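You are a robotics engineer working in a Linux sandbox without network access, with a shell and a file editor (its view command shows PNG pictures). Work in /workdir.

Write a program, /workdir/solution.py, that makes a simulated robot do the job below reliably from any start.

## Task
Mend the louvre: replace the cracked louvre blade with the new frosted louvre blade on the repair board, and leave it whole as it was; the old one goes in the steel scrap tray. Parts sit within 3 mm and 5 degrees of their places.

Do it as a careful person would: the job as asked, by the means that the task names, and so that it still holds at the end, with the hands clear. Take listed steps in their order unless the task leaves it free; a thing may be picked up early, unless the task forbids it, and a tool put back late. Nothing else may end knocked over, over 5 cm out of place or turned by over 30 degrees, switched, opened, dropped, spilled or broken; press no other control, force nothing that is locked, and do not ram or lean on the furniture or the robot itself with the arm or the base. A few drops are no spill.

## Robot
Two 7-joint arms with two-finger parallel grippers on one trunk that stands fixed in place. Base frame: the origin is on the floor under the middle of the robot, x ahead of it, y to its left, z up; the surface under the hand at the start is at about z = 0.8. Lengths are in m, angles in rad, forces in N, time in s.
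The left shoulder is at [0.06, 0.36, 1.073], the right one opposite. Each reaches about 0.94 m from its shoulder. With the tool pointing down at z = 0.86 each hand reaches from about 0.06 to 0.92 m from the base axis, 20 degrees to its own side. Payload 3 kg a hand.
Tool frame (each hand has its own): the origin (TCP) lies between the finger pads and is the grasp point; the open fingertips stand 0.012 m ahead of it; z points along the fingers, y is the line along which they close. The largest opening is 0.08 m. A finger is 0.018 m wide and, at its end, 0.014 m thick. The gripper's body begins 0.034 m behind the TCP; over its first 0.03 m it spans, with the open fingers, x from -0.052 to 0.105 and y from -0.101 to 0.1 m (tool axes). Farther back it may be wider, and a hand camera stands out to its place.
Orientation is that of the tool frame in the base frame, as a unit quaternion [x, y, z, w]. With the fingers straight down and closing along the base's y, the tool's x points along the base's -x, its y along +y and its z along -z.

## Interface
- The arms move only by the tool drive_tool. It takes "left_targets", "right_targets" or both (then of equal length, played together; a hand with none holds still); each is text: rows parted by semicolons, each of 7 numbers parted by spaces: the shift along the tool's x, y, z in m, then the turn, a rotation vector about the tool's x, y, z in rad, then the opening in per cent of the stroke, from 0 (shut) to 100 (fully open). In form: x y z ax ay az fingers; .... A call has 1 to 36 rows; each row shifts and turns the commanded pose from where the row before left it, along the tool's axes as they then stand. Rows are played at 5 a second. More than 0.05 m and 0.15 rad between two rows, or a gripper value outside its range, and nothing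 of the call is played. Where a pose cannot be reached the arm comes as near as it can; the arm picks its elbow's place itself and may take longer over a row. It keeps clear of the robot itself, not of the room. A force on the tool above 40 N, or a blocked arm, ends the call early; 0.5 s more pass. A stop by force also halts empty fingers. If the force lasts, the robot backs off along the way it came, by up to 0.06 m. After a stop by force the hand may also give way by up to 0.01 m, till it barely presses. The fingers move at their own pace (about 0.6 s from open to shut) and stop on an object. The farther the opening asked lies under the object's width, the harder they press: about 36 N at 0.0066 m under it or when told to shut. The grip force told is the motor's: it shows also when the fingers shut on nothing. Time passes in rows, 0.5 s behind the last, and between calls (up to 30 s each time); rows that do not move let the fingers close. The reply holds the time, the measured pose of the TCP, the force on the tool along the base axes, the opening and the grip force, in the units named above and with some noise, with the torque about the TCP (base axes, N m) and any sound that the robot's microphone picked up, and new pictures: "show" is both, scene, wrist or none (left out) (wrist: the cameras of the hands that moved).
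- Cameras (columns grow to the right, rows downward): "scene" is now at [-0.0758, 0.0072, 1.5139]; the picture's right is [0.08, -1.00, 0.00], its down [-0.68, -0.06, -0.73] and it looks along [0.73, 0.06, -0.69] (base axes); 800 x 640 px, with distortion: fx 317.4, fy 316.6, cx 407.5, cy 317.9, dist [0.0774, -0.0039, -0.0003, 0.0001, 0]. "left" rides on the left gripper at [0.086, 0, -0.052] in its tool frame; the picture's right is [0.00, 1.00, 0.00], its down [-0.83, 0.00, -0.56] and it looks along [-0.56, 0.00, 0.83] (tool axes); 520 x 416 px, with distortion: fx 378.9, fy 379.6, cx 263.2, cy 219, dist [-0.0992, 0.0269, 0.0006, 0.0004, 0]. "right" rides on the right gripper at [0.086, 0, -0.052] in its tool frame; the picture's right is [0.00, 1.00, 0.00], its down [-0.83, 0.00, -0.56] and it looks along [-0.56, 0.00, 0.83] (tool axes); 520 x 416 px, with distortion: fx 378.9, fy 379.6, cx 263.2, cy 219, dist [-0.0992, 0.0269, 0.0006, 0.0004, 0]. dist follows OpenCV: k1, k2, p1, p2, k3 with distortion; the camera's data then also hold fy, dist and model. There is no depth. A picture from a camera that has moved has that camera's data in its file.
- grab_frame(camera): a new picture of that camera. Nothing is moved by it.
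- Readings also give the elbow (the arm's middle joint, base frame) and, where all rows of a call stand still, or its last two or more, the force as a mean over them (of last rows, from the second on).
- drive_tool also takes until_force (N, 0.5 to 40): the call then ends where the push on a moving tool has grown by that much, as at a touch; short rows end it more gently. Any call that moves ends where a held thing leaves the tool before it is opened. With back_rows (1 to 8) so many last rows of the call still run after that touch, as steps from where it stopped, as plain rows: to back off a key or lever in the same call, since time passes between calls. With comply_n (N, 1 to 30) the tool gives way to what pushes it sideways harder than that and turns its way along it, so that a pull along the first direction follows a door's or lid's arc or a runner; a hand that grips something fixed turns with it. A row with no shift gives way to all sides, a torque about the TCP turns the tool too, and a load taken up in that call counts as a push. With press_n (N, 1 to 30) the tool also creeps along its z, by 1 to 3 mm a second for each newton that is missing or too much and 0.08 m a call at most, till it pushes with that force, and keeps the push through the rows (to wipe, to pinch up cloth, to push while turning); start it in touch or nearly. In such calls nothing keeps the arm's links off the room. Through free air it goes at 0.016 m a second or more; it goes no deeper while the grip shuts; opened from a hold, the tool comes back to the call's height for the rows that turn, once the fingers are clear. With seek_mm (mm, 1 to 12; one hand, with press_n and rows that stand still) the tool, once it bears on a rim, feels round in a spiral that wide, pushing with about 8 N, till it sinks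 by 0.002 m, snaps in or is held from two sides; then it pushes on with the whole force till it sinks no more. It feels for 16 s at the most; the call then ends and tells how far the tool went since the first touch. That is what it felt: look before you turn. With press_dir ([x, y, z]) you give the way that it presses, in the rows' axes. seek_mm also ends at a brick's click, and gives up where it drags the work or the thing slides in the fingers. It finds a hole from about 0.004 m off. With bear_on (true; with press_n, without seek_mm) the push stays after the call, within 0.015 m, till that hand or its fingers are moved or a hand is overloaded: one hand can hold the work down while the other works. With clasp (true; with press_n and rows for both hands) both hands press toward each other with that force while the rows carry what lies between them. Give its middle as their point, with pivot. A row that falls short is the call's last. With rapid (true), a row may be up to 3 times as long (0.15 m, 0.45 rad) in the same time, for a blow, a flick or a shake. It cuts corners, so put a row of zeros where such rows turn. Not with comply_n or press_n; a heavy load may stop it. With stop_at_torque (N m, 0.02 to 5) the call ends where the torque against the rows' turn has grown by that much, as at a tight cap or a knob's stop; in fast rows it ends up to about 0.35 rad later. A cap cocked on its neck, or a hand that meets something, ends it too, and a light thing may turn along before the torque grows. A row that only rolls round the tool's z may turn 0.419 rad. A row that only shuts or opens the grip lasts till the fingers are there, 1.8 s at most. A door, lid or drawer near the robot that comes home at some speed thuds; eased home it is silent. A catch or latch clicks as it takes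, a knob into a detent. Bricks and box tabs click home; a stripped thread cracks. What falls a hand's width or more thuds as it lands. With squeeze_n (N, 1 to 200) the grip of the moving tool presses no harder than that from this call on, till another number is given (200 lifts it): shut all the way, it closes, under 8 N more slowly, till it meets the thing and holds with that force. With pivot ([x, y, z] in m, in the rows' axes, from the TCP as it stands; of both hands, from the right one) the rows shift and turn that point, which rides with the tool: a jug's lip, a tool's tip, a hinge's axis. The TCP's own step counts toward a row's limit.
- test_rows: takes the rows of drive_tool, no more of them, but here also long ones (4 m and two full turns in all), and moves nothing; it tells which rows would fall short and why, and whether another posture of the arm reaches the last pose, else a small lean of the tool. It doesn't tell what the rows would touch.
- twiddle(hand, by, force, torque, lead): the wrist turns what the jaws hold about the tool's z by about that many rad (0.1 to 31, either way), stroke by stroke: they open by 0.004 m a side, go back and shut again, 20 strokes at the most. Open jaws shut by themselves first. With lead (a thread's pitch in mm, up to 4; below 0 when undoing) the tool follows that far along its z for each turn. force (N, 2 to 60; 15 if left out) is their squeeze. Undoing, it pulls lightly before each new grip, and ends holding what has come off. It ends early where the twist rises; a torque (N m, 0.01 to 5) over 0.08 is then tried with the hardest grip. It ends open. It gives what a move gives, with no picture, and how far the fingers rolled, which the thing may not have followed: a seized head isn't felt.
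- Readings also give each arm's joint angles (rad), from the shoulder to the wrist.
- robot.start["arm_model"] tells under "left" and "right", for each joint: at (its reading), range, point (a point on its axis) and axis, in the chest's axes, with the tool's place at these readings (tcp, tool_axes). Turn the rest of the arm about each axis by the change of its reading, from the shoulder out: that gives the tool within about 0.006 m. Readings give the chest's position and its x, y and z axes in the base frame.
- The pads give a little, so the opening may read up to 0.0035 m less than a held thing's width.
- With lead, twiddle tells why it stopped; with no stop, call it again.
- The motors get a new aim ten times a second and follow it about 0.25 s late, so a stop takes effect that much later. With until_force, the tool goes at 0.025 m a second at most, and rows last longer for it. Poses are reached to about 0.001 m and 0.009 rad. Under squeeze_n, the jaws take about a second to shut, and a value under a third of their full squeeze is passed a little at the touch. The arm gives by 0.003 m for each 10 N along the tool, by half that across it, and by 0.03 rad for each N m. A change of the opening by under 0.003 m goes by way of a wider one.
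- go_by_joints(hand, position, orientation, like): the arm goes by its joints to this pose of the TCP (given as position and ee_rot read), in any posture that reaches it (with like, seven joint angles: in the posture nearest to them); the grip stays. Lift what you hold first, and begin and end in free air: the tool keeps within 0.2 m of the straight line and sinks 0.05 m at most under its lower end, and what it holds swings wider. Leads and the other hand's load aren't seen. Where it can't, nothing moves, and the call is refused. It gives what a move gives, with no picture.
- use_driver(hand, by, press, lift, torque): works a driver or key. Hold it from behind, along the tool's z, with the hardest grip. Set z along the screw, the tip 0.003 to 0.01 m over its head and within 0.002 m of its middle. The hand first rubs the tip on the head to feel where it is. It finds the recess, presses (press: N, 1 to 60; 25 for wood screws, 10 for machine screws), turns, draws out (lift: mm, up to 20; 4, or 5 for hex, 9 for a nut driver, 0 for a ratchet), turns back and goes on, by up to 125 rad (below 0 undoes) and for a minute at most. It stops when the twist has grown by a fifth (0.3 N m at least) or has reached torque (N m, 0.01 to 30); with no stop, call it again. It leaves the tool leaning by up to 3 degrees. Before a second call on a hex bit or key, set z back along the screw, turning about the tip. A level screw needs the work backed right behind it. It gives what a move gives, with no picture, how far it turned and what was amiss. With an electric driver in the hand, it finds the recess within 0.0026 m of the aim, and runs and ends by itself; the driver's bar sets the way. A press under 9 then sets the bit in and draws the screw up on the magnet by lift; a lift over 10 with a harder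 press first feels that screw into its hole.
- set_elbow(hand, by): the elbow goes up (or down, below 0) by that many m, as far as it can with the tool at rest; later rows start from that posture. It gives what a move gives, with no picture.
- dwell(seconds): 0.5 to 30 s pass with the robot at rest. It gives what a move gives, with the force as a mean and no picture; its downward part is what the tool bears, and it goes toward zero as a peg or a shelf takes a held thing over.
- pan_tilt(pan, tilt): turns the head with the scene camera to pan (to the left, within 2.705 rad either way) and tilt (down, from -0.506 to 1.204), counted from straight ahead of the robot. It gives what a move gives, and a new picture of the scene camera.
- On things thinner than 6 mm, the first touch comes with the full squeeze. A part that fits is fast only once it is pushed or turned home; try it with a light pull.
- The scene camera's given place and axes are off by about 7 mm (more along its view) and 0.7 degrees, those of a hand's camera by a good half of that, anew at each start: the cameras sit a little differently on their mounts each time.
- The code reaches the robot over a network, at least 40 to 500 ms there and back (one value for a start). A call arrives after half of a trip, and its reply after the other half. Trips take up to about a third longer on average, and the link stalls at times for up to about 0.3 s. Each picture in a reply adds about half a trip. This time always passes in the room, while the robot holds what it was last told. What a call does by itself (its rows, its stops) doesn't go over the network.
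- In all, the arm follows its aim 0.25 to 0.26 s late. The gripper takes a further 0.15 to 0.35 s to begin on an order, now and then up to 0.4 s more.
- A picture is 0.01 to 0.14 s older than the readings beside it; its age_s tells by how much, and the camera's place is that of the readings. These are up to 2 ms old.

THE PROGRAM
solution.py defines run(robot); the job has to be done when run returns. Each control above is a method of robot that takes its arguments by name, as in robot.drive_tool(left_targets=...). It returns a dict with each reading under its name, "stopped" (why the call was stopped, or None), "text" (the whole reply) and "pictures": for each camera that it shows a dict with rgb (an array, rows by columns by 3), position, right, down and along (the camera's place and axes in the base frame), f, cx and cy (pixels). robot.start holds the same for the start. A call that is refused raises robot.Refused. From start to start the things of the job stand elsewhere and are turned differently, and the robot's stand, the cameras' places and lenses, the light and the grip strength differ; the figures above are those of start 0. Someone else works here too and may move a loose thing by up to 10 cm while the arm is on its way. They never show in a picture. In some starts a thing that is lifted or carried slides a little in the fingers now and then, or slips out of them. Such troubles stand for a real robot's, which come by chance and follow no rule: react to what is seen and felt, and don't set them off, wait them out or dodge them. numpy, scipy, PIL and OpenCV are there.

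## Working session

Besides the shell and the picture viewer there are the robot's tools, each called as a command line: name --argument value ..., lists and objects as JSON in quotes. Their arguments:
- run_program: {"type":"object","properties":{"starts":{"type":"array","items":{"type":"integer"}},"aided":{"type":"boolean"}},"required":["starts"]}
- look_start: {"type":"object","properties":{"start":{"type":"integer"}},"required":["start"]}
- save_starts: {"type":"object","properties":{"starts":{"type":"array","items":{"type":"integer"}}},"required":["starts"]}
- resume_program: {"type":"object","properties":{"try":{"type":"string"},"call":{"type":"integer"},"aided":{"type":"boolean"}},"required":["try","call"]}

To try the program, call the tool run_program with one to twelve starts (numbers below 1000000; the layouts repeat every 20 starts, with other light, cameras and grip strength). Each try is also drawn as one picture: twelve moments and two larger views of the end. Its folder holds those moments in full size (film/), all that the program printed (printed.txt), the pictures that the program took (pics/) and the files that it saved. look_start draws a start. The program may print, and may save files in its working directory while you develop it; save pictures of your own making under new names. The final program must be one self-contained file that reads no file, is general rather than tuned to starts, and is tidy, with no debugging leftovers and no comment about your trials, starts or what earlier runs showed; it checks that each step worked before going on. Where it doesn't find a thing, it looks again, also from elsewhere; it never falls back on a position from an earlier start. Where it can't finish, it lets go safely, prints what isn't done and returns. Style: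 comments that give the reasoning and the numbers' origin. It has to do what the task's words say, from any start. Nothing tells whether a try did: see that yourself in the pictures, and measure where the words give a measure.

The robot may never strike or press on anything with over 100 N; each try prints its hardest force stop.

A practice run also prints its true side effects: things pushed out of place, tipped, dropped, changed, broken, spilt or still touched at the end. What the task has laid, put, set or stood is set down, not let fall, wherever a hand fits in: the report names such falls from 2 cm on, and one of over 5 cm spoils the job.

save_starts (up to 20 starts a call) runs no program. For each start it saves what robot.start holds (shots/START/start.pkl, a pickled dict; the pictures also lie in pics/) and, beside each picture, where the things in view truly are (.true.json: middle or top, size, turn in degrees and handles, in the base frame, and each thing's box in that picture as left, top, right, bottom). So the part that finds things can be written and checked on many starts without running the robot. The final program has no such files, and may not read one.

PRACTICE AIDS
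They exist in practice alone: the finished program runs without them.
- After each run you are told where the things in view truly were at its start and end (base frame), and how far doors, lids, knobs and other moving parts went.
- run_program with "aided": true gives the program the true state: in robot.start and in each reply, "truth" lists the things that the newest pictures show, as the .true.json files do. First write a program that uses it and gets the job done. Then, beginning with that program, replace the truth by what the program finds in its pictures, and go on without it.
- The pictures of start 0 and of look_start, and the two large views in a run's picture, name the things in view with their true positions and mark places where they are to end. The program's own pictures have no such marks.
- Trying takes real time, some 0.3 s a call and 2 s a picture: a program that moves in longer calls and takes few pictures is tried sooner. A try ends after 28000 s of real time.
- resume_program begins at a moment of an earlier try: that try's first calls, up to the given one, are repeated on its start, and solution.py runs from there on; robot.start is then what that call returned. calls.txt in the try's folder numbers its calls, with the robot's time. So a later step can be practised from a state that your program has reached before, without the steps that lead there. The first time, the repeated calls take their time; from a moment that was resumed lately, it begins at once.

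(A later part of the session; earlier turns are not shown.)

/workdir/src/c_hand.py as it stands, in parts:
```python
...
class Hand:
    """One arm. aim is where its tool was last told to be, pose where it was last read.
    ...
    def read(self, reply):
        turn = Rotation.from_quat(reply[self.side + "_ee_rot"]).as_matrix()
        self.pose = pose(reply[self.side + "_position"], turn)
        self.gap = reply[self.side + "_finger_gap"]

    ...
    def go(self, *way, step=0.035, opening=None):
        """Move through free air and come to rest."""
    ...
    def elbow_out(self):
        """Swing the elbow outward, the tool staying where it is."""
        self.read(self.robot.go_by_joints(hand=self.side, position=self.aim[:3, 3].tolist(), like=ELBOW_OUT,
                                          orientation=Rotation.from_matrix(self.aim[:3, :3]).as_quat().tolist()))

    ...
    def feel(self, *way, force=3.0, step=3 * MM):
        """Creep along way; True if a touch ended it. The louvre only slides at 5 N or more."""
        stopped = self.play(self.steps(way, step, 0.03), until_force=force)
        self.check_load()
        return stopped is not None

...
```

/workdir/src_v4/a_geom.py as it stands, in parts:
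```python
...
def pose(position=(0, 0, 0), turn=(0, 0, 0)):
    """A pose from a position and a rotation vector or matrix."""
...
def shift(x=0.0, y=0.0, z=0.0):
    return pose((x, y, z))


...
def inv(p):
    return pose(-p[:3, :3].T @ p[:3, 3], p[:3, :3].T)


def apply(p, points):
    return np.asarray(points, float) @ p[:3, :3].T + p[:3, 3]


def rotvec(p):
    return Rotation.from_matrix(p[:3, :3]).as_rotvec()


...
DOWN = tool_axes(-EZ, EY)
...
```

```bash
cd /workdir && for s in 54 40 47 50; do echo == $s; grep -E "FAILED|stopped|SAID|JOINTS|mounts" runs/020_start$s/dbg.txt | cut -c1-330; done; tail -8 runs/020_start47/dbg.txt | cut -c1-300
```

```text
== 54
#2 t8.4 survey:855/rest:754 l JOINTS [ 0.  -0.7 -0.2  2.4 -0.1  1.5 -0.1] -> [ 0.8 -0.9 -0.6  2.3 -0.5  1.6  0.3] in 2.4s err [-0.1 -0.5 -0.1  2.  -2.   2. ]  
#4 t13.4 survey:856/rest:754 r JOINTS [ 0.  -0.7 -0.   2.4 -0.   1.5  0. ] -> [ 0.8 -0.9 -0.6  2.4 -0.4  1.6  0.4] in 2.3s err [-0.5  0.1  0.5 -4.   2.  -2. ]  
#13 t41.1 survey:867/rest:754 r JOINTS [ 0.8 -0.9 -0.6  2.4 -0.4  1.6  0.4] -> [ 0.8 -0.9 -0.6  2.4 -0.4  1.6  0.4] in 1.1s err [-0.6 -0.3  0.4  4.  -2.   4. ]  
   mounts {'left': (array([ 2.57, -1.51, -5.42,  0.59,  4.23, -5.39]), array([0.24, 0.25, 0.16, 0.84, 0.82, 1.22])), 'right': (array([ 4.95, -0.24, -1.43, -5.03,  2.34,  7.  ]), array([0.23, 0.23, 0.17, 0.81, 0.78, 1.24]))}
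   SAID 35 ['every row is in reach']
#51 t141.5 scrap_old_blade:981 r rows 16 at [ 490.6 -185.4  869. ] err [ 0.8  0.2 -5.4  2.   2.7 -1.8] F [-0.4, -0.4, 0.6] gap 0.0048 q [ 2.  -0.6 -1.9  2.6  0.2  0.3 -0.1] stopped in row 16 (right hand): the force on the tool changed by as much as was asked; the commanded pose now 
#59 t159.5 scrap_old_blade:995/rest:754 r JOINTS [ 0.8 -0.9 -0.6  2.4 -0.4  1.6  0.4] -> [ 0.8 -0.9 -0.6  2.4 -0.4  1.6  0.4] in 1.2s err [ 0.1 -0.3  0.1 -4.   2.  -2. ]  
#73 t188.9 seat_keeper:923 l rows 10 at [ 477.7  -42.3 1046.1] err [ 0.8 -0.2 -3.4 -2.7 -1.3 -3.6] F [-0.3, 0.1, -0.3] gap 0.0158 q [ 0.9  0.1 -0.1  2.   0.   1.   1.2] stopped in row 10 (left hand): the force on the tool changed by as much as was asked; the commanded pose now l
#85 t208.3 seat_keeper:932/rest:754 r JOINTS [ 0.8 -0.9 -0.6  2.4 -0.4  1.6  0.4] -> [ 0.8 -0.9 -0.6  2.4 -0.4  1.6  0.4] in 1.2s err [-0.1  0.   0.  -6.   0.  -4. ]  
#87 t213.6 seat_keeper:933/rest:754 l JOINTS [ 0.6 -0.8 -0.6  2.3 -0.4  1.6  0.2] -> [ 0.8 -0.9 -0.6  2.3 -0.5  1.6  0.3] in 1.4s err [-0.1 -0.1 -0.3  2.   6.   0. ]  
   SAID 101 ['every row is in reach']
#112 t267.9 take_new_blade:1082/rest:754 l JOINTS [ 0.9 -1.  -0.7  2.3 -0.5  1.7  0.4] -> [ 0.8 -0.9 -0.7  2.3 -0.5  1.6  0.3] in 1.2s err [-0.1 -0.   0.2  4.   2.   0. ]  
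   SAID 128 ['every row is in reach']
#138 t320.4 insert_new_blade:1126/rest:754 l JOINTS [ 1.  -1.  -0.7  2.3 -0.6  1.7  0.4] -> [ 0.8 -0.9 -0.6  2.3 -0.5  1.6  0.3] in 1.4s err [-0.7  0.3  0.   0.  -2.   4. ]  
#152 t347.7 seat_keeper:923 r rows 10 at [ 479.2  -41.5 1046.8] err [-0.4  0.2 -2.2 -3.3  4.  -2.1] F [-0.1, -1.9, -0.5] gap 0.0155 q [ 1.2 -0.  -0.6  2.2 -0.   1.   0.2] stopped in row 10 (right hand): the force on the tool changed by as much as was asked; the commanded pose now 
#164 t365.2 seat_keeper:932/rest:754 l JOINTS [ 0.8 -0.9 -0.6  2.3 -0.5  1.6  0.3] -> [ 0.8 -0.9 -0.6  2.3 -0.5  1.6  0.3] in 1.1s err [ 0.1 -0.1  0.2  4.   6.   0. ]  
#166 t369.6 seat_keeper:933/rest:754 r JOINTS [ 0.8 -0.9 -0.6  2.4 -0.4  1.6  0.4] -> [ 0.8 -0.9 -0.6  2.4 -0.4  1.6  0.4] in 1.1s err [ 0.2  0.9  0.5  2.  -2.   0. ]  
== 40
#2 t7.7 survey:855/rest:754 l JOINTS [-0.1 -0.6 -0.3  2.3 -0.1  1.4 -0.3] -> [ 0.7 -0.9 -0.8  2.2 -0.6  1.7  0.1] in 2.2s err [ 0.  -0.1 -0.1  2.   2.   4. ]  
#4 t11.8 survey:856/rest:754 r JOINTS [ 0.3 -0.7 -0.   2.3 -0.   1.4  0.3] -> [ 0.9 -0.8 -0.5  2.3 -0.3  1.5  0.6] in 1.8s err [ 0.   0.3 -0.3  0.   0.  -4. ]  
#13 t37.7 survey:867/rest:754 r JOINTS [ 1.  -0.8 -0.5  2.3 -0.3  1.5  0.6] -> [ 0.9 -0.7 -0.5  2.3 -0.3  1.5  0.6] in 1.0s err [ 0.2 -0.1 -0.2  2.   0.   2. ]  
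   mounts {'left': (array([-1.12, -0.99, -1.84,  2.23,  9.53,  3.69]), array([0.25, 0.26, 0.16, 0.87, 0.86, 1.2 ])), 'right': (array([-0.41,  1.83, 10.17,  2.37,  1.84,  1.73]), array([0.22, 0.22, 0.17, 0.8 , 0.77, 1.17]))}
   SAID 35 ['every row is in reach']
#51 t127.1 scrap_old_blade:981 r rows 16 at [531.6 -76.  870.1] err [ 0.3  1.2 -6.  -1.8  4.4  0.9] F [0.3, 0.3, 0.6] gap 0.0047 q [ 1.2  0.4 -0.7  2.3  1.3  0.8 -0.6] stopped in row 16 (right hand): the force on the tool changed by as much as was asked; the commanded pose now 
#59 t143.7 scrap_old_blade:995/rest:754 r JOINTS [ 1.  -0.8 -0.5  2.3 -0.4  1.5  0.7] -> [ 0.9 -0.8 -0.5  2.3 -0.3  1.5  0.6] in 1.0s err [-0.2  0.2  0.3  2.  -6.   0. ]  
#73 t167.2 seat_keeper:923 l rows 10 at [ 529.9   84.6 1053. ] err [  0.1   1.1 -12.4   1.8  -5.9   0.8] F [-0.6, -0.5, -0.6] gap 0.0159 q [ 1.2  0.  -0.7  2.1  0.   1.   0.4] stopped in row 5 (left hand): the force on the tool changed by as much as was asked; the commanded pose now li
#82 t180.0 seat_keeper:923 l rows 10 at [ 530.3   84.  1043.8] err [ 0.1  0.6 -3.   0.8 -3.7 -2.7] F [0.1, 0.2, -0.4] gap 0.0159 q [ 1.2  0.  -0.6  2.1  0.   1.   0.4] stopped in row 10 (left hand): the force on the tool changed by as much as was asked; the commanded pose now l
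#94 t195.1 seat_keeper:932/rest:754 r JOINTS [ 0.9 -0.7 -0.4  2.3 -0.3  1.5  0.6] -> [ 0.9 -0.7 -0.4  2.3 -0.3  1.5  0.6] in 1.0s err [-0.1 -0.5  0.   2.   4.   2. ]  
#96 t199.7 seat_keeper:933/rest:754 l JOINTS [ 0.7 -0.9 -0.8  2.2 -0.6  1.6  0.1] -> [ 0.7 -0.9 -0.8  2.2 -0.6  1.7  0.1] in 0.9s err [-0.3  0.   0.  -2.   6.  -2. ]  
   SAID 110 ['every row is in reach']
#125 t252.4 take_new_blade:1082/rest:754 l JOINTS [ 0.7 -0.9 -0.8  2.2 -0.6  1.7  0.1] -> [ 0.7 -0.9 -0.8  2.2 -0.6  1.7  0.1] in 0.9s err [0.3 0.2 0.2 2.  4.  2. ]  
   SAID 141 ['every row is in reach']
#151 t295.9 insert_new_blade:1126/rest:754 l JOINTS [ 0.7 -0.9 -0.8  2.2 -0.6  1.7  0.1] -> [ 0.7 -0.9 -0.8  2.2 -0.6  1.7  0.1] in 0.9s err [0.3 0.1 0.4 0.  2.  2. ]  
#165 t318.1 seat_keeper:923 r rows 10 at [ 526.3   83.8 1056.8] err [ -0.7  -0.1 -13.3  -0.7   3.   -0.9] F [-0.9, 0.2, -0.7] gap 0.0156 q [ 1.   0.3 -0.3  1.7  0.1  1.1  0.8] stopped in row 5 (right hand): the force on the tool changed by as much as was asked; the commanded pose now l
#174 t329.4 seat_keeper:923 r rows 10 at [ 525.1   82.7 1053.8] err [ 0.2 -1.3 -9.8 -2.2  4.4  0.5] F [0.2, 0.5, -0.4] gap 0.0156 q [ 1.   0.3 -0.3  1.7  0.1  1.1  0.8] stopped in row 6 (right hand): the force on the tool changed by as much as was asked; the commanded pose now l
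#183 t341.0 seat_keeper:923 r rows 10 at [ 525.8   83.5 1055.9] err [ -0.1  -0.5 -12.2  -0.6   2.3  -0.1] F [0.0, -0.3, -0.6] gap 0.0156 q [ 1.   0.3 -0.3  1.7  0.1  1.1  0.8] stopped in row 6 (right hand): the force on the tool changed by as much as was asked; the commanded pose now l
#192 t353.7 seat_keeper:923 r rows 10 at [ 524.4   84.6 1046.6] err [ 0.9  0.5 -3.1 -1.2  4.6  0.1] F [-0.5, -0.4, 0.2] gap 0.0156 q [ 1.   0.3 -0.3  1.7  0.1  1.1  0.8] stopped in row 10 (right hand): the force on the tool changed by as much as was asked; the commanded pose now 
#204 t369.0 seat_keeper:932/rest:754 l JOINTS [ 0.7 -0.9 -0.8  2.2 -0.6  1.6  0.1] -> [ 0.7 -0.9 -0.8  2.2 -0.6  1.6  0.1] in 0.9s err [ 0.6  0.3  0.4  0.   0.  -2. ]  
#206 t373.4 seat_keeper:933/rest:754 r JOINTS [ 0.8 -0.7 -0.4  2.3 -0.3  1.5  0.6] -> [ 0.9 -0.8 -0.5  2.3 -0.3  1.5  0.6] in 1.2s err [-0.1  0.2 -0.2  2.   0.   2. ]  
== 47
#2 t8.6 survey:855/rest:754 l JOINTS [-0.1 -0.7 -0.1  2.3 -0.1  1.4 -0.2] -> [ 0.7 -0.9 -0.7  2.3 -0.5  1.6  0.3] in 2.4s err [ 0.1 -0.1  0.  -6.   0.  -2. ]  
#4 t13.4 survey:856/rest:754 r JOINTS [ 0.2 -0.7 -0.1  2.4 -0.1  1.5  0.1] -> [ 0.8 -0.8 -0.5  2.4 -0.4  1.6  0.5] in 2.0s err [-0.2  0.3  0.2  2.  -2.   4. ]  
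#13 t40.7 survey:867/rest:754 r JOINTS [ 0.8 -0.8 -0.5  2.4 -0.4  1.6  0.5] -> [ 0.8 -0.8 -0.5  2.4 -0.4  1.6  0.5] in 1.1s err [ 0.3  0.4  0.3  4.   0.  -2. ]  
   mounts {'left': (array([-3.55, -1.63,  3.57, -8.36,  2.24,  5.64]), array([0.26, 0.26, 0.17, 0.88, 0.93, 1.22])), 'right': (array([ 0.39, -1.34, -2.86, -4.21,  2.73,  4.21]), array([0.24, 0.23, 0.17, 0.81, 0.79, 1.23]))}
   SAID 35 ['every row is in reach']
#51 t137.8 scrap_old_blade:981 r rows 16 at [ 542.4 -160.8  869.2] err [ 0.4  1.1 -5.  -1.8 -3.3 -3.1] F [-0.6, 0.9, -0.4] gap 0.0048 q [ 1.2  0.5 -1.   2.3  1.4  0.9 -0.7] stopped in row 16 (right hand): the force on the tool changed by as much as was asked; the commanded pose now 
#59 t158.8 scrap_old_blade:995/rest:754 r JOINTS [ 2.3  0.9 -2.6  2.3  0.4  1.6 -0.4] -> [ 0.8 -0.8 -0.5  2.4 -0.4  1.6  0.5] in 4.9s err [-0.2  0.2 -0.1 -4.   0.   0. ]  
#73 t185.9 seat_keeper:923 l rows 10 at [ 463.4    4.5 1046.8] err [ 0.3  0.3 -3.1 -0.8  0.3  3.4] F [0.0, 0.6, 0.2] gap 0.0158 q [ 1.1  0.  -0.4  2.1  0.   1.   0.5] stopped in row 10 (left hand): the force on the tool changed by as much as was asked; the commanded pose now l
#85 t205.1 seat_keeper:932/rest:754 r JOINTS [ 0.8 -0.8 -0.5  2.4 -0.4  1.6  0.5] -> [ 0.8 -0.8 -0.5  2.4 -0.4  1.6  0.5] in 1.1s err [ 0.3  0.5 -0.2 -4.  -2.   6. ]  
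#87 t210.2 seat_keeper:933/rest:754 l JOINTS [ 0.7 -0.9 -0.6  2.3 -0.5  1.6  0.2] -> [ 0.7 -0.9 -0.7  2.3 -0.5  1.6  0.3] in 1.1s err [0.4 0.  0.3 0.  4.  4. ]  
   SAID 101 ['every row is in reach']
   SAID refused take_new_blade:1082/rest:754 left [2.089, 0.794, -2.606, 2.332, 0.377, 1.534, -0.679] it found no way there; nothing moved
   SAID 127 ['every row is in reach']
   SAID 135 ['left hand out of reach, approached as far as the arm can: row 6 (row 6: joint 6, 7 at its end (1 is at the shoulder); short by 0.018 m and 0.105 rad)']
   FAILED insert_new_blade:1125 ('the left hand did not get where it was sent (out of reach)',)
== 50
#2 t9.7 survey:855/rest:754 l JOINTS [ 0.  -0.7 -0.1  2.4 -0.1  1.5 -0.1] -> [ 0.8 -0.9 -0.6  2.3 -0.5  1.6  0.4] in 2.2s err [ 0.4 -0.2  0.2 -2.  -2.   0. ]  
#4 t14.1 survey:856/rest:754 r JOINTS [ 0.  -0.7 -0.1  2.4 -0.1  1.5 -0. ] -> [ 0.8 -0.9 -0.6  2.3 -0.5  1.6  0.4] in 2.1s err [ 0.2  0.1 -0.4  0.   2.  -4. ]  
#13 t40.1 survey:867/rest:754 r JOINTS [ 0.8 -0.9 -0.6  2.3 -0.5  1.6  0.4] -> [ 0.8 -0.9 -0.6  2.3 -0.5  1.6  0.4] in 0.9s err [-0.1 -0.4  0.2  4.  -4.   2. ]  
   mounts {'left': (array([-2.46, -0.53, -5.37,  3.88, -5.51, -1.82]), array([0.27, 0.26, 0.17, 0.86, 0.93, 1.18])), 'right': (array([ 1.09, -1.96, -2.9 ,  3.53,  1.34, -4.16]), array([0.23, 0.22, 0.17, 0.79, 0.78, 1.18]))}
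   SAID 35 ['every row is in reach']
#51 t130.9 scrap_old_blade:981 r rows 16 at [ 371.4 -229.1  869.2] err [ 0.9  1.3 -4.9  0.1  0.2 -0.5] F [0.3, -0.3, 0.0] gap 0.0048 q [ 1.4 -0.6 -1.5  3.  -0.1  0.2  0. ] stopped in row 16 (right hand): the force on the tool changed by as much as was asked; the commanded pose now 
#59 t147.4 scrap_old_blade:995/rest:754 r JOINTS [ 0.7 -0.9 -0.6  2.4 -0.4  1.6  0.3] -> [ 0.8 -0.9 -0.6  2.3 -0.5  1.6  0.4] in 1.0s err [ 0.2 -0.2 -0.1  2.   2.   2. ]  
#73 t172.3 seat_keeper:923 l rows 10 at [ 288.4  -61.8 1046.7] err [ 0.1 -0.6 -3.2 -0.9  1.   1.1] F [0.4, -0.5, 1.1] gap 0.0158 q [ 1.1 -0.2  0.   2.3  0.   1.   0.9] stopped in row 10 (left hand): the force on the tool changed by as much as was asked; the commanded pose now l
#85 t187.5 seat_keeper:932/rest:754 r JOINTS [ 0.8 -0.9 -0.6  2.3 -0.5  1.6  0.4] -> [ 0.8 -0.9 -0.6  2.3 -0.5  1.6  0.4] in 0.9s err [-0.2  0.4 -0.5  2.  -2.   0. ]  
#87 t192.5 seat_keeper:933/rest:754 l JOINTS [ 0.7 -0.8 -0.5  2.4 -0.4  1.5  0.3] -> [ 0.8 -0.9 -0.6  2.3 -0.4  1.6  0.4] in 1.1s err [-0.2 -0.1 -0.5  4.   0.   2. ]  
   SAID 101 ['every row is in reach']
#120 t259.2 take_new_blade:1082/rest:754 l JOINTS [-0.9 -0.9  0.6  2.4  0.4  1.6 -0.5] -> [ 0.8 -0.9 -0.6  2.3 -0.4  1.6  0.4] in 3.6s err [0.  0.2 0.7 0.  2.  4. ]  
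   SAID 136 ['every row is in reach']
#146 t303.9 insert_new_blade:1126/rest:754 l JOINTS [ 0.7 -0.9 -0.6  2.3 -0.4  1.6  0.4] -> [ 0.8 -0.9 -0.6  2.3 -0.4  1.6  0.4] in 1.0s err [ 0.3 -0.3 -0.5  2.   2.   2. ]  
#160 t327.1 seat_keeper:923 r rows 10 at [ 289.3  -60.6 1046.5] err [-0.3  0.6 -3.2  2.1  2.1 -3.1] F [-1.0, 0.2, 0.0] gap 0.0156 q [ 1.  -0.5 -0.1  2.6 -0.   1.   1.1] stopped in row 10 (right hand): the force on the tool changed by as much as was asked; the commanded pose now 
#172 t342.4 seat_keeper:932/rest:754 l JOINTS [ 0.8 -0.9 -0.6  2.3 -0.4  1.6  0.4] -> [ 0.8 -0.9 -0.6  2.3 -0.4  1.6  0.4] in 0.9s err [-0.3 -0.2  0.  -4.   2.   4. ]  
#174 t346.5 seat_keeper:933/rest:754 r JOINTS [ 0.7 -0.9 -0.6  2.4 -0.4  1.6  0.3] -> [ 0.8 -0.9 -0.6  2.3 -0.5  1.6  0.4] in 1.0s err [0.2 0.1 0.5 0.  0.  0. ]  
   pic 25 ['right'] call 132
   fit insert_new_blade:1122/sits:827 ['r25'] 20 at [513.79  59.36 809.38] -10.2 moved [-0.4  0.8  0.1  0.6  0.5  4.1] sup [0.72] 0.2s
   pic 26 ['left'] call 134
   fit insert_new_blade:1122/sits:830 ['l26', 'r25'] 20 at [514.45  58.6  809.33] -10.35 moved [ 0.8 -0.6 -0.1  0.1 -0.7 -2.6] sup [0.85, 0.79] 0.4s
   fit insert_new_blade:1122/sits:830 ['l26', 'r25'] 1 at [514.1   58.64 930.49] -10.58 moved [ 0.3 -0.7  0.3  2.4  2.9 -5.4] sup [0.14, 0.94] 0.4s
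   SAID 135 ['left hand out of reach, approached as far as the arm can: row 6 (row 6: joint 6, 7 at its end (1 is at the shoulder); short by 0.018 m and 0.105 rad)']
#135 t309.6 insert_new_blade:1125 l rows 15 at [ 391.5  173.3 1015.9] err [ -31.1  -24.8  138.5 -858.6 -108.3  191.7] F [1.0, 0.3, 0.3] gap 0.0246 q [ 2.4  1.1 -1.9  2.5 -2.5 -0.6  2.1] 
   FAILED insert_new_blade:1125 ('the left hand did not get where it was sent (out of reach)',)
```

```bash
cd /workdir && grep -nE "TRUTH louvre|first_look|survey:87|mounts|seat_keeper:9(1[0-9]|2[0-4])|lift_keeper" runs/020_start40/dbg.txt | cut -c1-235 | sed -e 's/ q \[.*\] stopped/ STOP/' -e 's/ q \[.*//' | head -90
```

```text
1:   TRUTH louvre frame [575. 140. -97.]
8:#5 t15.0 survey:862/first_look:880 r rows 12 at [ 464.4   93.6 1131.4] err [ 0.   0.5  1.3  3.7 -2.6 -4.2] F [-0.2, 0.0, 0.5] gap 0.0795
10:   find12 survey:862/first_look:884 ['r1'] 22 at [568.95 139.38 816.04] -7.4 moved [-11.6   1.8   6.6  -0.9  -3.3 -32.3] sup [0.85] 8.1s
11:#8 t24.3 survey:862/first_look:880 r rows 12 at [ 420.   158.5 1039. ] err [ 0.3  0.3  0.3  1.9  3.6 -3.1] F [0.5, -1.3, 0.5] gap 0.0795
13:   find12 survey:862/first_look:884 ['r2'] 22 at [567.11 138.28 814.44] -7.34 moved [-1.7 -1.3  5.   1.5 -0.1  1.1] sup [0.85] 8.2s
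17:#14 t40.7 survey:862/first_look:880 l rows 11 at [ 465.5  204.  1132.8] err [-2.  -2.4  0.2 -0.   2.2 -2.7] F [-0.2, 0.7, 0.1] gap 0.08
19:   find12 survey:862/first_look:884 ['l3'] 22 at [578.18 136.58 808.88] -7.61 moved [11.2 -0.3 -0.5 -8.4 -2.7 -4.7] sup [0.79] 6.6s
20:#17 t49.7 survey:862/first_look:880 l rows 12 at [ 430.   157.6 1039.5] err [ 0.9  0.7  0.6 -2.6 -3.5 -0.6] F [0.3, -0.1, 0.5] gap 0.08
22:   find12 survey:862/first_look:884 ['l4'] 22 at [575.09 137.68 807.36] -7.33 moved [-3.2  0.7 -2.  -1.6  8.4  4.8] sup [0.76] 6.9s
24:   fit survey:871 ['r1', 'r2', 'l3', 'l4'] 22 at [575.67 140.19 808.86] -7.38 moved [ 0.4  0.1 -0.5  1.4  0.3 -1.3] sup [0.84, 0.85, 0.8, 0.75] 1.2s
25:   mounts {'left': (array([-1.12, -0.99, -1.84,  2.23,  9.53,  3.69]), array([0.25, 0.26, 0.16, 0.87, 0.86, 1.2 ])), 'right': (array([-0.41,  1.83, 10.17,  2.37,  1.84,  1.73]), array([0.22, 0.22, 0.17, 0.8 , 0.77, 1.17]))}
26:#21 t61.6 lift_keeper:892 l rows 5 at [ 484.9   87.6 1128.8] err [ 2.  -1.7 -2.4 -3.9  2.3 -2.8] F [0.2, 0.2, -1.0] gap 0.04
27:#22 t62.9 lift_keeper:894/approach:805 l rows 3 at [ 523.3   84.4 1109.1] err [ 3.5  0.  -2.7 -3.9  2.3 -2.8] F [0.2, 0.0, 0.7] gap 0.04
29:   fit lift_keeper:894/approach:806 ['l5'] 22 at [575.25 140.47 809.35] -7.4 moved [-0.5  0.2 -0.   1.3 -0.  -0.3] sup [0.79] 0.2s
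30:#25 t65.7 lift_keeper:895 l rows 2 at [ 523.1   84.4 1096.5] err [ 3.2 -0.2 -2.1 -3.9  2.3 -3.1] F [0.5, 0.0, -0.6] gap 0.04
31:#26 t66.7 lift_keeper:896 l rows 2 at [ 527.4   85.1 1093.7] err [-1.   1.   0.7  6.  -0.4  4.9] F [-0.4, -0.2, 0.4] gap 0.04
32:#27 t70.6 lift_keeper:897 l rows 16 at [ 530.3   83.4 1043.7] err [-4.1 -0.3  2.7  6.  -0.4  4.9] F [0.4, -0.5, 0.4] gap 0.04
33:#28 t72.5 lift_keeper:898 l rows 4 at [ 530.3   83.5 1043.8] err [-4.1 -0.2  2.6  6.  -0.4  4.9] F [-0.1, -0.7, -0.3] gap 0.0159
34:#29 t74.4 lift_keeper:904 l rows 6 at [ 530.1   83.6 1068.3] err [-3.9 -0.1  2.1  5.9 -2.4  4.9] F [0.1, -0.1, -0.4] gap 0.0159
35:#30 t79.5 lift_keeper:905 l rows 22 at [ 477.7  366.  1176.9] err [-3.4  2.8  2.5  1.4 -2.5  3.7] F [-0.7, 0.1, -0.8] gap 0.0159
63:#60 t148.0 seat_keeper:914 l rows 18 at [ 504.6   87.  1091.7] err [-4.3 -0.7  2.1  1.7 -3.7  5.9] F [-0.5, 0.4, 0.1] gap 0.0159
64:#61 t151.3 seat_keeper:916 r rows 13 at [ 516.6 -102.  1136.4] err [ 0.7 -0.7 -1.1  1.9  5.5 -1.9] F [-0.8, -0.2, 0.4] gap 0.0796
66:   fit seat_keeper:917/measure:815 ['r10'] 20 at [574.71 140.72 809.19] -7.37 moved [-0.5 -0.3 -0.2  0.3  0.2  3.6] sup [0.8] 0.2s
68:   find20 seat_keeper:917/measure:820 ['r10'] 2 at [ 504.11   87.18 1091.82] -7.95 moved [-0.3 -0.   0.1  1.3 -1.3  1.5] sup [0.93] 1.2s
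69:   fit seat_keeper:917/measure:820 ['l11', 'r10'] 20 at [574.94 140.36 809.32] -7.48 moved [ 0.3 -0.3 -0.1  0.5  0.2 -1.9] sup [0.76, 0.8] 0.5s
70:   fit seat_keeper:917/measure:820 ['l11', 'r10'] 2 at [ 504.19   87.02 1091.94] -7.96 moved [ 0.1 -0.1 -0.   2.8 -1.2  0.1] sup [0.96, 0.93] 0.6s
71:#66 t158.6 seat_keeper:919 l rows 9 at [ 531.7   82.9 1059.7] err [-2.6 -0.4  2.3 -0.6 -2.3  6.4] F [-0.2, 0.4, -0.7] gap 0.0159
73:   fit seat_keeper:920/measure:815 ['r12'] 20 at [574.66 140.73 809.2 ] -7.38 moved [-0.3  0.3 -0.1  0.1  0.2  1.7] sup [0.79] 0.2s
75:   find20 seat_keeper:920/measure:820 ['r12'] 2 at [ 531.77   82.9  1059.61] -7.96 moved [ 0.2  0.2  0.1  0.2 -1.1  0.4] sup [0.89] 1.1s
76:   fit seat_keeper:920/measure:820 ['l13', 'r12'] 20 at [574.83 140.39 809.33] -7.47 moved [ 0.2 -0.3 -0.1  0.7  0.1 -1.5] sup [0.76, 0.79] 0.7s
77:   fit seat_keeper:920/measure:820 ['l13', 'r12'] 2 at [ 531.8    82.82 1059.72] -7.97 moved [ 0.  -0.1  0.   2.4 -0.9 -0. ] sup [0.87, 0.88] 0.8s
78:#71 t164.4 seat_keeper:921 l rows 2 at [ 533.    81.2 1057.9] err [-3.4 -1.8  2.1  2.3  2.   6.8] F [-2.2, -0.6, -0.3] gap 0.0159
79:#72 t165.5 seat_keeper:922 l rows 2 at [ 530.4   84.4 1059.4] err [-0.4  1.   0.6 -2.3 -7.7 -1.2] F [-0.8, 0.0, -0.4] gap 0.0159
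80:#73 t167.2 seat_keeper:923 l rows 10 at [ 529.9   84.6 1053. ] err [  0.1   1.1 -12.4   1.8  -5.9   0.8] F [-0.6, -0.5, -0.6] gap 0.0159 STOP in row 5 (left hand): the force on the tool chan
82:#75 t170.4 seat_keeper:919 l rows 3 at [ 527.9   83.  1063.1] err [ 0.9 -0.7 -1.1  0.2  0.2 -3.2] F [-0.3, -0.1, -0.2] gap 0.0159
84:   fit seat_keeper:920/measure:815 ['r14'] 20 at [574.69 140.87 809.12] -7.36 moved [-0.2  0.5 -0.2 -0.1  0.3  1.9] sup [0.75] 0.4s
86:   find20 seat_keeper:920/measure:820 ['r14'] 2 at [ 527.58   83.   1063.07] -7.27 moved [-0.3  0.2  0.1 -0.3 -1.3 -1.5] sup [0.88] 1.2s
87:   fit seat_keeper:920/measure:820 ['l15', 'r14'] 20 at [574.88 140.35 809.36] -7.43 moved [ 0.3 -0.5 -0.   0.3  0.1 -1.2] sup [0.73, 0.76] 0.5s
88:   fit seat_keeper:920/measure:820 ['l15', 'r14'] 2 at [ 527.57   82.98 1063.18] -7.27 moved [-0.  -0.1  0.   1.2 -1.1 -0.4] sup [0.95, 0.9] 0.6s
89:#80 t176.3 seat_keeper:921 l rows 2 at [ 530.1   83.4 1061.9] err [ 0.2 -0.  -1.7  1.  -1.7 -2.7] F [-0.2, -1.0, -0.7] gap 0.0159
90:#81 t177.3 seat_keeper:922 l rows 2 at [ 529.9   84.4 1059.5] err [ 0.5  0.9  0.7  3.  -1.9 -2.7] F [0.3, 0.2, -0.5] gap 0.0159
91:#82 t180.0 seat_keeper:923 l rows 10 at [ 530.3   84.  1043.8] err [ 0.1  0.6 -3.   0.8 -3.7 -2.7] F [0.1, 0.2, -0.4] gap 0.0159 STOP in row 10 (left hand): the force on the tool changed by 
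93:   fit seat_keeper:924/sits:827 ['r16'] 20 at [574.55 140.69 809.24] -7.35 moved [-0.4  0.3 -0.1  0.3  0.2  1.4] sup [0.75] 0.3s
95:   fit seat_keeper:924/sits:830 ['l17', 'r16'] 20 at [574.83 140.23 809.39] -7.4 moved [ 0.3 -0.4 -0.   0.2 -0.3 -0.8] sup [0.76, 0.77] 0.5s
96:   fit seat_keeper:924/sits:830 ['l17', 'r16'] 2 at [525.7   84.58 835.18] -6.25 moved [ 0.   0.2 -0.2  0.5  0.8 19.2] sup [0.86, 0.91] 0.6s
108:#97 t202.8 lift_keeper:892 r rows 12 at [ 487.4   91.4 1124.4] err [-1.   2.1  2.   4.2  3.7  1.6] F [0.1, -1.1, -0.6] gap 0.0396
109:#98 t204.1 lift_keeper:894/approach:805 r rows 3 at [ 527.1   86.3 1105.4] err [-1.1  2.1  1.   2.1  1.9  1.6] F [-0.8, 0.2, 0.5] gap 0.0396
111:   fit lift_keeper:894/approach:806 ['r20'] 21 at [575.83 139.91 809.16] -7.63 moved [ 1.2 -0.6 -0.2 -0.2 -0.5 -4.6] sup [0.76] 0.3s
112:#101 t206.8 lift_keeper:895 r rows 2 at [ 528.    85.1 1094.4] err [-1.2  1.4  0.   2.  -0.1 -3. ] F [0.0, 0.9, 0.4] gap 0.0396
113:#102 t207.9 lift_keeper:896 r rows 2 at [ 526.6   83.4 1095.1] err [-0.  -0.4 -0.7  2.  -0.1 -3. ] F [0.2, 0.5, 0.8] gap 0.0396
114:#103 t211.8 lift_keeper:897 r rows 16 at [ 525.5   82.6 1046.6] err [ 1.  -1.4 -0.2  2.1  1.9 -3. ] F [-0.3, -1.0, 0.0] gap 0.0396
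115:#104 t213.9 lift_keeper:898 r rows 4 at [ 525.5   82.6 1046.7] err [ 1.  -1.4 -0.3  0.  -0.  -3. ] F [-0.7, -0.4, -0.1] gap 0.0156
116:#105 t215.8 lift_keeper:904 r rows 6 at [ 525.3   82.3 1069.2] err [ 1.1 -1.7  1.2  2.  -0.1 -3. ] F [-0.2, 0.1, -0.8] gap 0.0156
117:#106 t219.6 lift_keeper:905 r rows 16 at [ 415.3  -53.6 1179.1] err [ 4.4 -1.4  0.3  0.  -0.  -3.7] F [0.0, 0.1, -0.2] gap 0.0156
172:#152 t299.0 seat_keeper:914 r rows 12 at [ 493.1   88.4 1095.8] err [ 3.  -0.5  0.9 -4.3 -3.7 -0.8] F [-1.4, -0.2, -0.9] gap 0.0156
173:#153 t302.5 seat_keeper:916 l rows 14 at [ 532.8  272.6 1134.6] err [ 1.6 -0.1  0.6  2.8 -2.8 -2.8] F [0.0, 0.4, 0.2] gap 0.0796
175:   fit seat_keeper:917/measure:815 ['l29'] 21 at [575.   139.7  809.27] -7.4 moved [-0.8 -1.1 -0.1  0.4 -0.4  1.6] sup [0.84] 0.3s
177:   find20 seat_keeper:917/measure:820 ['l29'] 2 at [ 493.21   88.17 1095.56] -7.4 moved [ 0.2  0.   0.   0.7 -0.9  1.5] sup [0.91] 1.3s
178:   fit seat_keeper:917/measure:820 ['r30', 'l29'] 21 at [575.21 140.11 809.35] -7.37 moved [ 0.2  0.4 -0.   1.  -1.   0.6] sup [0.79, 0.84] 0.4s
179:   fit seat_keeper:917/measure:820 ['r30', 'l29'] 2 at [ 493.22   87.98 1095.59] -7.39 moved [ 0.  -0.  -0.2  4.7 -1.  -0. ] sup [0.8, 0.91] 0.4s
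180:#158 t309.7 seat_keeper:919 r rows 9 at [ 523.    82.9 1064.3] err [ 0.7 -1.3  0.7  2.  -1.9  0.4] F [0.0, 0.8, -1.4] gap 0.0156
182:   fit seat_keeper:920/measure:815 ['l31'] 21 at [575.06 139.76 809.23] -7.41 moved [-0.1 -0.4 -0.1 -0.  -0.1 -0.7] sup [0.85] 0.2s
184:   find20 seat_keeper:920/measure:820 ['l31'] 2 at [ 522.05   83.13 1064.18] -7.32 moved [-0.9  0.   0.   0.7 -2.3 -1. ] sup [0.9] 0.9s
185:   fit seat_keeper:920/measure:820 ['r32', 'l31'] 21 at [575.37 139.89 809.32] -7.33 moved [ 0.3  0.2 -0.1  0.4 -1.8  1.3] sup [0.76, 0.83] 0.5s
186:   fit seat_keeper:920/measure:820 ['r32', 'l31'] 2 at [ 522.1    82.81 1064.18] -7.28 moved [ 0.1 -0.  -0.3  5.3 -2.9 -1. ] sup [0.62, 0.89] 0.5s
187:#163 t315.4 seat_keeper:921 r rows 2 at [ 523.8   83.  1062.1] err [ 1.7 -1.1  0.8  0.9 -3.1 -0.9] F [0.7, -0.4, -0.9] gap 0.0156
188:#164 t316.5 seat_keeper:922 r rows 2 at [ 525.6   83.3 1062.8] err [-0.1 -0.6  0.1  0.9 -3.1 -0.9] F [0.0, 0.0, -1.4] gap 0.0156
189:#165 t318.1 seat_keeper:923 r rows 10 at [ 526.3   83.8 1056.8] err [ -0.7  -0.1 -13.3  -0.7   3.   -0.9] F [-0.9, 0.2, -0.7] gap 0.0156 STOP in row 5 (right hand): the force on the tool ch
191:#167 t321.0 seat_keeper:919 r rows 3 at [ 525.2   83.6 1066.3] err [-0.6 -0.3 -1.4  4.6 -7.4 -0.8] F [0.1, 0.4, -2.4] gap 0.0156
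193:   fit seat_keeper:920/measure:815 ['l33'] 21 at [575.16 139.6  809.23] -7.42 moved [-0.2 -0.3 -0.1  0.1  0.2 -1.5] sup [0.86] 0.2s
195:   find20 seat_keeper:920/measure:820 ['l33'] 2 at [ 525.23   83.48 1065.84] -7.37 moved [ 0.   0.4 -0.   0.4 -1.5  1. ] sup [0.86] 0.9s
196:   fit seat_keeper:920/measure:820 ['r34', 'l33'] 21 at [575.41 139.93 809.46] -7.32 moved [ 0.2  0.4  0.1  0.4 -1.7  1.8] sup [0.77, 0.85] 0.4s
197:   fit seat_keeper:920/measure:820 ['r34', 'l33'] 2 at [ 525.37   83.23 1065.9 ] -7.34 moved [ 0.2 -0.1 -0.2  4.7 -1.9  0.3] sup [0.35, 0.86] 0.4s
198:#172 t326.5 seat_keeper:921 r rows 2 at [ 525.2   83.6 1065.2] err [ 0.2 -0.3 -1.8  5.2 -6.1  0.5] F [0.6, 0.5, -0.2] gap 0.0156
199:#173 t327.6 seat_keeper:922 r rows 2 at [ 526.3   83.4 1063. ] err [-0.9 -0.3  0.4 -2.7 -3.6  0.5] F [0.7, 0.8, -0.8] gap 0.0156
200:#174 t329.4 seat_keeper:923 r rows 10 at [ 525.1   82.7 1053.8] err [ 0.2 -1.3 -9.8 -2.2  4.4  0.5] F [0.2, 0.5, -0.4] gap 0.0156 STOP in row 6 (right hand): the force on the tool changed b
202:#176 t332.5 seat_keeper:919 r rows 3 at [ 525.3   85.2 1067.7] err [-0.7  1.3 -2.3 -2.7 -3.6 -1.5] F [0.4, 0.0, -0.1] gap 0.0156
204:   fit seat_keeper:920/measure:815 ['l35'] 21 at [575.1  139.65 809.32] -7.43 moved [-0.3 -0.3 -0.1  0.1  0.2 -1.9] sup [0.85] 0.1s
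206:   find20 seat_keeper:920/measure:820 ['l35'] 2 at [ 524.81   85.15 1068.05] -7.35 moved [-0.5 -0.3 -0.   0.  -1.9 -1.6] sup [0.83] 1.1s
207:   fit seat_keeper:920/measure:820 ['r36', 'l35'] 21 at [575.29 140.15 809.44] -7.33 moved [ 0.1  0.5  0.   0.9 -1.4  1.7] sup [0.74, 0.84] 0.4s
208:   fit seat_keeper:920/measure:820 ['r36', 'l35'] 2 at [ 524.89   84.9  1068.07] -7.33 moved [ 0.1 -0.  -0.2  5.6 -2.2  0.1] sup [0.36, 0.82] 0.4s
209:#181 t338.0 seat_keeper:921 r rows 2 at [ 525.2   85.4 1065.4] err [ 0.8  1.4 -2.3 -3.1 -5.5 -0. ] F [-0.3, -1.0, -1.3] gap 0.0156
210:#182 t339.1 seat_keeper:922 r rows 2 at [ 526.4   82.9 1063. ] err [-0.7 -0.9  0.1 -0.6  2.3 -0.1] F [0.8, 0.0, -1.2] gap 0.0156
211:#183 t341.0 seat_keeper:923 r rows 10 at [ 525.8   83.5 1055.9] err [ -0.1  -0.5 -12.2  -0.6   2.3  -0.1] F [0.0, -0.3, -0.6] gap 0.0156 STOP in row 6 (right hand): the force on the tool ch
213:#185 t344.1 seat_keeper:919 r rows 3 at [ 526.7   83.2 1064. ] err [-2.  -0.6  1.1 -0.6  2.3 -0.1] F [-0.3, 0.4, -0.9] gap 0.0156
215:   fit seat_keeper:920/measure:815 ['l37'] 21 at [575.11 139.78 809.3 ] -7.41 moved [-0.1 -0.4 -0.1  0.   0.1 -1.4] sup [0.85] 0.2s
217:   find20 seat_keeper:920/measure:820 ['l37'] 2 at [ 527.04   83.28 1064.26] -7.37 moved [ 0.3 -0.1  0.   1.3 -1.4  1.4] sup [0.83] 1.0s
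218:   fit seat_keeper:920/measure:820 ['r38', 'l37'] 21 at [575.33 139.86 809.32] -7.36 moved [ 0.2  0.1 -0.1  0.2 -1.5  0.9] sup [0.75, 0.85] 0.3s
219:   fit seat_keeper:920/measure:820 ['r38', 'l37'] 2 at [ 527.21   82.93 1064.33] -7.37 moved [ 0.2 -0.1 -0.3  5.5 -1.5  0.8] sup [0.37, 0.83] 0.4s
220:#190 t349.7 seat_keeper:921 r rows 2 at [ 527.4   83.5 1062.2] err [-2.2 -0.2  0.7 -1.2  4.6  0.1] F [0.2, -0.1, -0.3] gap 0.0156
```

```bash
cd /workdir && cat > dev/errs.py <<'E'
import sys,re,glob,numpy as np
for f in sorted(sum([glob.glob('/workdir/runs/%s_start*/dbg.txt'%a) for a in sys.argv[1:]],[])):
    E={'l':[],'r':[]}; K=[]; stops=0
    for l in open(f):
        m=re.match(r'#\d+ t\S+ (\S+) ([lr]) rows (\d+) at \[.*?\] err \[(.*?)\]',l)
        if m:
            e=np.array(m[4].split(),float)
            if 'stopped' not in l: E[m[2]].append(e)
            if m[1].startswith('seat_keeper') and 'stopped' in l: K.append('%s%s'%(m[2],e[:3].tolist()))
    print(f.split('/')[3],{s:np.sqrt(np.mean(np.square(v),0)).round(1).tolist() for s,v in E.items() if v},' '.join(K).replace(', ',','))
E
python3 dev/errs.py 015 016 017 020 | cut -c1-260
```

```text
015_start37 {'l': [1.0, 1.1, 1.6, 21.3, 1.8, 2.5], 'r': [1.1, 0.8, 0.9, 4.8, 3.7, 3.8]} l[-0.7,0.5,-3.1]
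015_start47 {'l': [12.5, 7.0, 6.4, 157.8, 28.1, 7.7], 'r': [1.1, 0.9, 0.9, 4.5, 5.6, 2.8]} l[0.3,0.2,-3.4]
015_start54 {'l': [11.8, 6.5, 7.3, 153.6, 23.4, 14.2], 'r': [0.6, 0.5, 0.7, 3.0, 2.7, 2.0]} l[-0.5,0.4,-3.0]
015_start55 {'l': [10.6, 6.9, 8.2, 149.3, 20.0, 20.3], 'r': [1.0, 0.8, 0.6, 4.1, 3.5, 1.5]} l[-0.7,0.5,-3.1]
015_start57 {'l': [0.8, 0.8, 1.6, 21.1, 3.3, 2.4], 'r': [1.2, 0.9, 1.1, 4.0, 4.8, 3.6]} l[0.1,1.2,-3.3]
015_start62 {'l': [0.7, 0.7, 0.8, 2.3, 2.0, 2.6], 'r': [1.3, 1.1, 1.0, 3.8, 5.6, 5.4]} l[0.1,0.4,-3.5] r[1.2,-1.0,-3.2]
017_start47 {'l': [0.6, 0.6, 0.6, 2.9, 2.7, 2.5], 'r': [0.6, 0.7, 0.9, 3.5, 3.3, 4.1]} l[0.4,-0.2,-3.2] r[-0.2,-0.9,-3.2]
017_start52 {'l': [0.8, 0.9, 1.2, 3.5, 3.0, 2.7], 'r': [1.6, 1.0, 0.8, 3.9, 3.7, 4.5]} l[-0.4,0.3,-3.3] r[-0.7,0.2,-12.5] r[0.7,-0.2,-3.8]
017_start54 {'l': [0.6, 0.2, 0.9, 4.2, 2.1, 1.5], 'r': [0.6, 1.1, 7.3, 40.8, 1.9, 3.8]} 
017_start55 {'l': [0.8, 0.9, 0.7, 3.6, 2.7, 2.7], 'r': [0.9, 0.8, 0.6, 2.6, 3.1, 3.5]} l[-0.3,1.3,-3.0] r[0.6,0.3,-3.0] r[0.5,0.4,-3.3]
017_start56 {'l': [1.2, 1.4, 1.0, 3.4, 2.7, 3.1], 'r': [1.2, 1.1, 1.2, 3.9, 4.8, 4.6]} l[-1.1,-0.4,-10.0] l[-0.2,-0.8,-5.7] r[-0.2,0.5,-3.7]
017_start57 {'l': [1.0, 0.6, 0.6, 2.8, 3.4, 2.9], 'r': [0.8, 0.7, 0.7, 2.8, 2.9, 3.4]} l[0.3,0.3,-3.3] r[-0.1,0.5,-2.2]
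017_start59 {'l': [1.3, 1.2, 1.4, 3.9, 3.8, 2.4], 'r': [1.4, 0.7, 1.6, 3.8, 2.1, 2.7]} l[-1.0,-0.7,-2.9] r[0.5,-0.9,-3.0]
017_start61 {'l': [0.9, 1.2, 0.9, 2.1, 4.0, 2.8], 'r': [1.6, 1.2, 0.9, 3.2, 5.3, 2.5]} l[-0.5,-0.8,-2.9] r[-0.2,-0.2,-11.9] r[0.4,-0.7,-3.4]
020_start40 {'l': [1.9, 1.0, 1.4, 2.7, 2.8, 3.3], 'r': [1.3, 1.2, 1.1, 2.9, 3.4, 2.5]} l[0.1,1.1,-12.4] l[0.1,0.6,-3.0] r[-0.7,-0.1,-13.3] r[0.2,-1.3,-9.8] r[-0.1,-0.5,-12.2] r[0.9,0.5,-3.1]
020_start47 {'l': [5.1, 4.1, 22.5, 139.3, 18.0, 31.2], 'r': [0.6, 0.5, 0.6, 2.8, 2.9, 2.7]} l[0.3,0.3,-3.1]
020_start50 {'l': [0.7, 0.5, 0.5, 2.0, 2.4, 2.0], 'r': [0.6, 0.7, 0.7, 2.1, 2.5, 2.5]} l[0.1,-0.6,-3.2] r[-0.3,0.6,-3.2]
020_start54 {'l': [0.7, 0.7, 0.7, 3.1, 3.5, 2.5], 'r': [0.6, 0.7, 0.6, 2.7, 2.2, 2.5]} l[0.8,-0.2,-3.4] r[-0.4,0.2,-2.2]
```

```bash
cd /workdir && grep -n "PIN" dev/arm.py | head -3; cat > dev/t_rep.py <<'E'

np.set_printoptions(suppress=True, precision=2, linewidth=200)
def six(goal, p):
    d = inv(goal) @ p
    foot = apply(d, (0, 0, 0.211)) - (0, 0, 0.211)
    return 'top %s rot %s foot %s' % ((d[:3, 3] * 1e3).round(1), (rotvec(d) * 1e3).round(0), (foot[:2] * 1e3).round(1))
def run(robot):
    L, R = Hand(robot, 'left'), Hand(robot, 'right')
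    for h in (L, R):
        h.go(pose((0.40, 0.14 + 0.40 * h.out, 1.2)) @ DOWN); h.elbow_out()
    for h in (R, L):
        G = pose((0.526, 0.084, 1.15), (0, 0, -0.13)) @ DOWN
        h.go(shift(-0.08, 0, 0.06) @ G, shift(-0.03, 0, 0.03) @ G, step=0.02)
        h.go(G, step=0.006); print(h.side, 'first', six(G, h.pose))
        for k in range(2):
            h.go(shift(z=0.02) @ G, G, step=0.005); print(' repeat', six(G, h.pose))
        aim = G
        for k in range(4):
            aim = G @ inv(h.pose) @ aim
            h.go(shift(z=0.02) @ aim, aim, step=0.005); print(' learn', six(G, h.pose))
        for dz in (0.003, 0.006, 0.012):
            h.feel(shift(z=-dz) @ aim, step=0.002); print(' on', dz, six(shift(z=-dz) @ G, h.pose))
        h.go(shift(z=0.02) @ G, G, step=0.005)
        aim = G
        print(' again', six(G, h.pose))
        for k in range(5):
            aim = G @ inv(h.pose) @ aim
            h.go(aim); print(' direct', six(G, h.pose))
        for k in range(2):
            h.read(robot.dwell(seconds=1.0)); print(' dwell', six(G, h.pose))
        for dz in (0.003, 0.006, 0.012):
            h.feel(shift(z=-dz) @ aim, step=0.002); print(' on', dz, six(shift(z=-dz) @ G, h.pose))
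        h.go(pose((0.40, 0.14 + 0.40 * h.out, 1.2)) @ DOWN)
E
cat src/a_geom.py src/c_hand.py dev/t_rep.py > solution.py
```

```text
18:PIN=[box((-6,0),(-65,-59),(236,249))]
21:    d,fs,(log,fits)=runpics(run); K={s:kin.Kin(log[0],s) for s in('left','right')}; fr=truth(int(run.split('/')[1]))[0]; B=placed(fr,FRAME+PIN); out=[]; last={}
```

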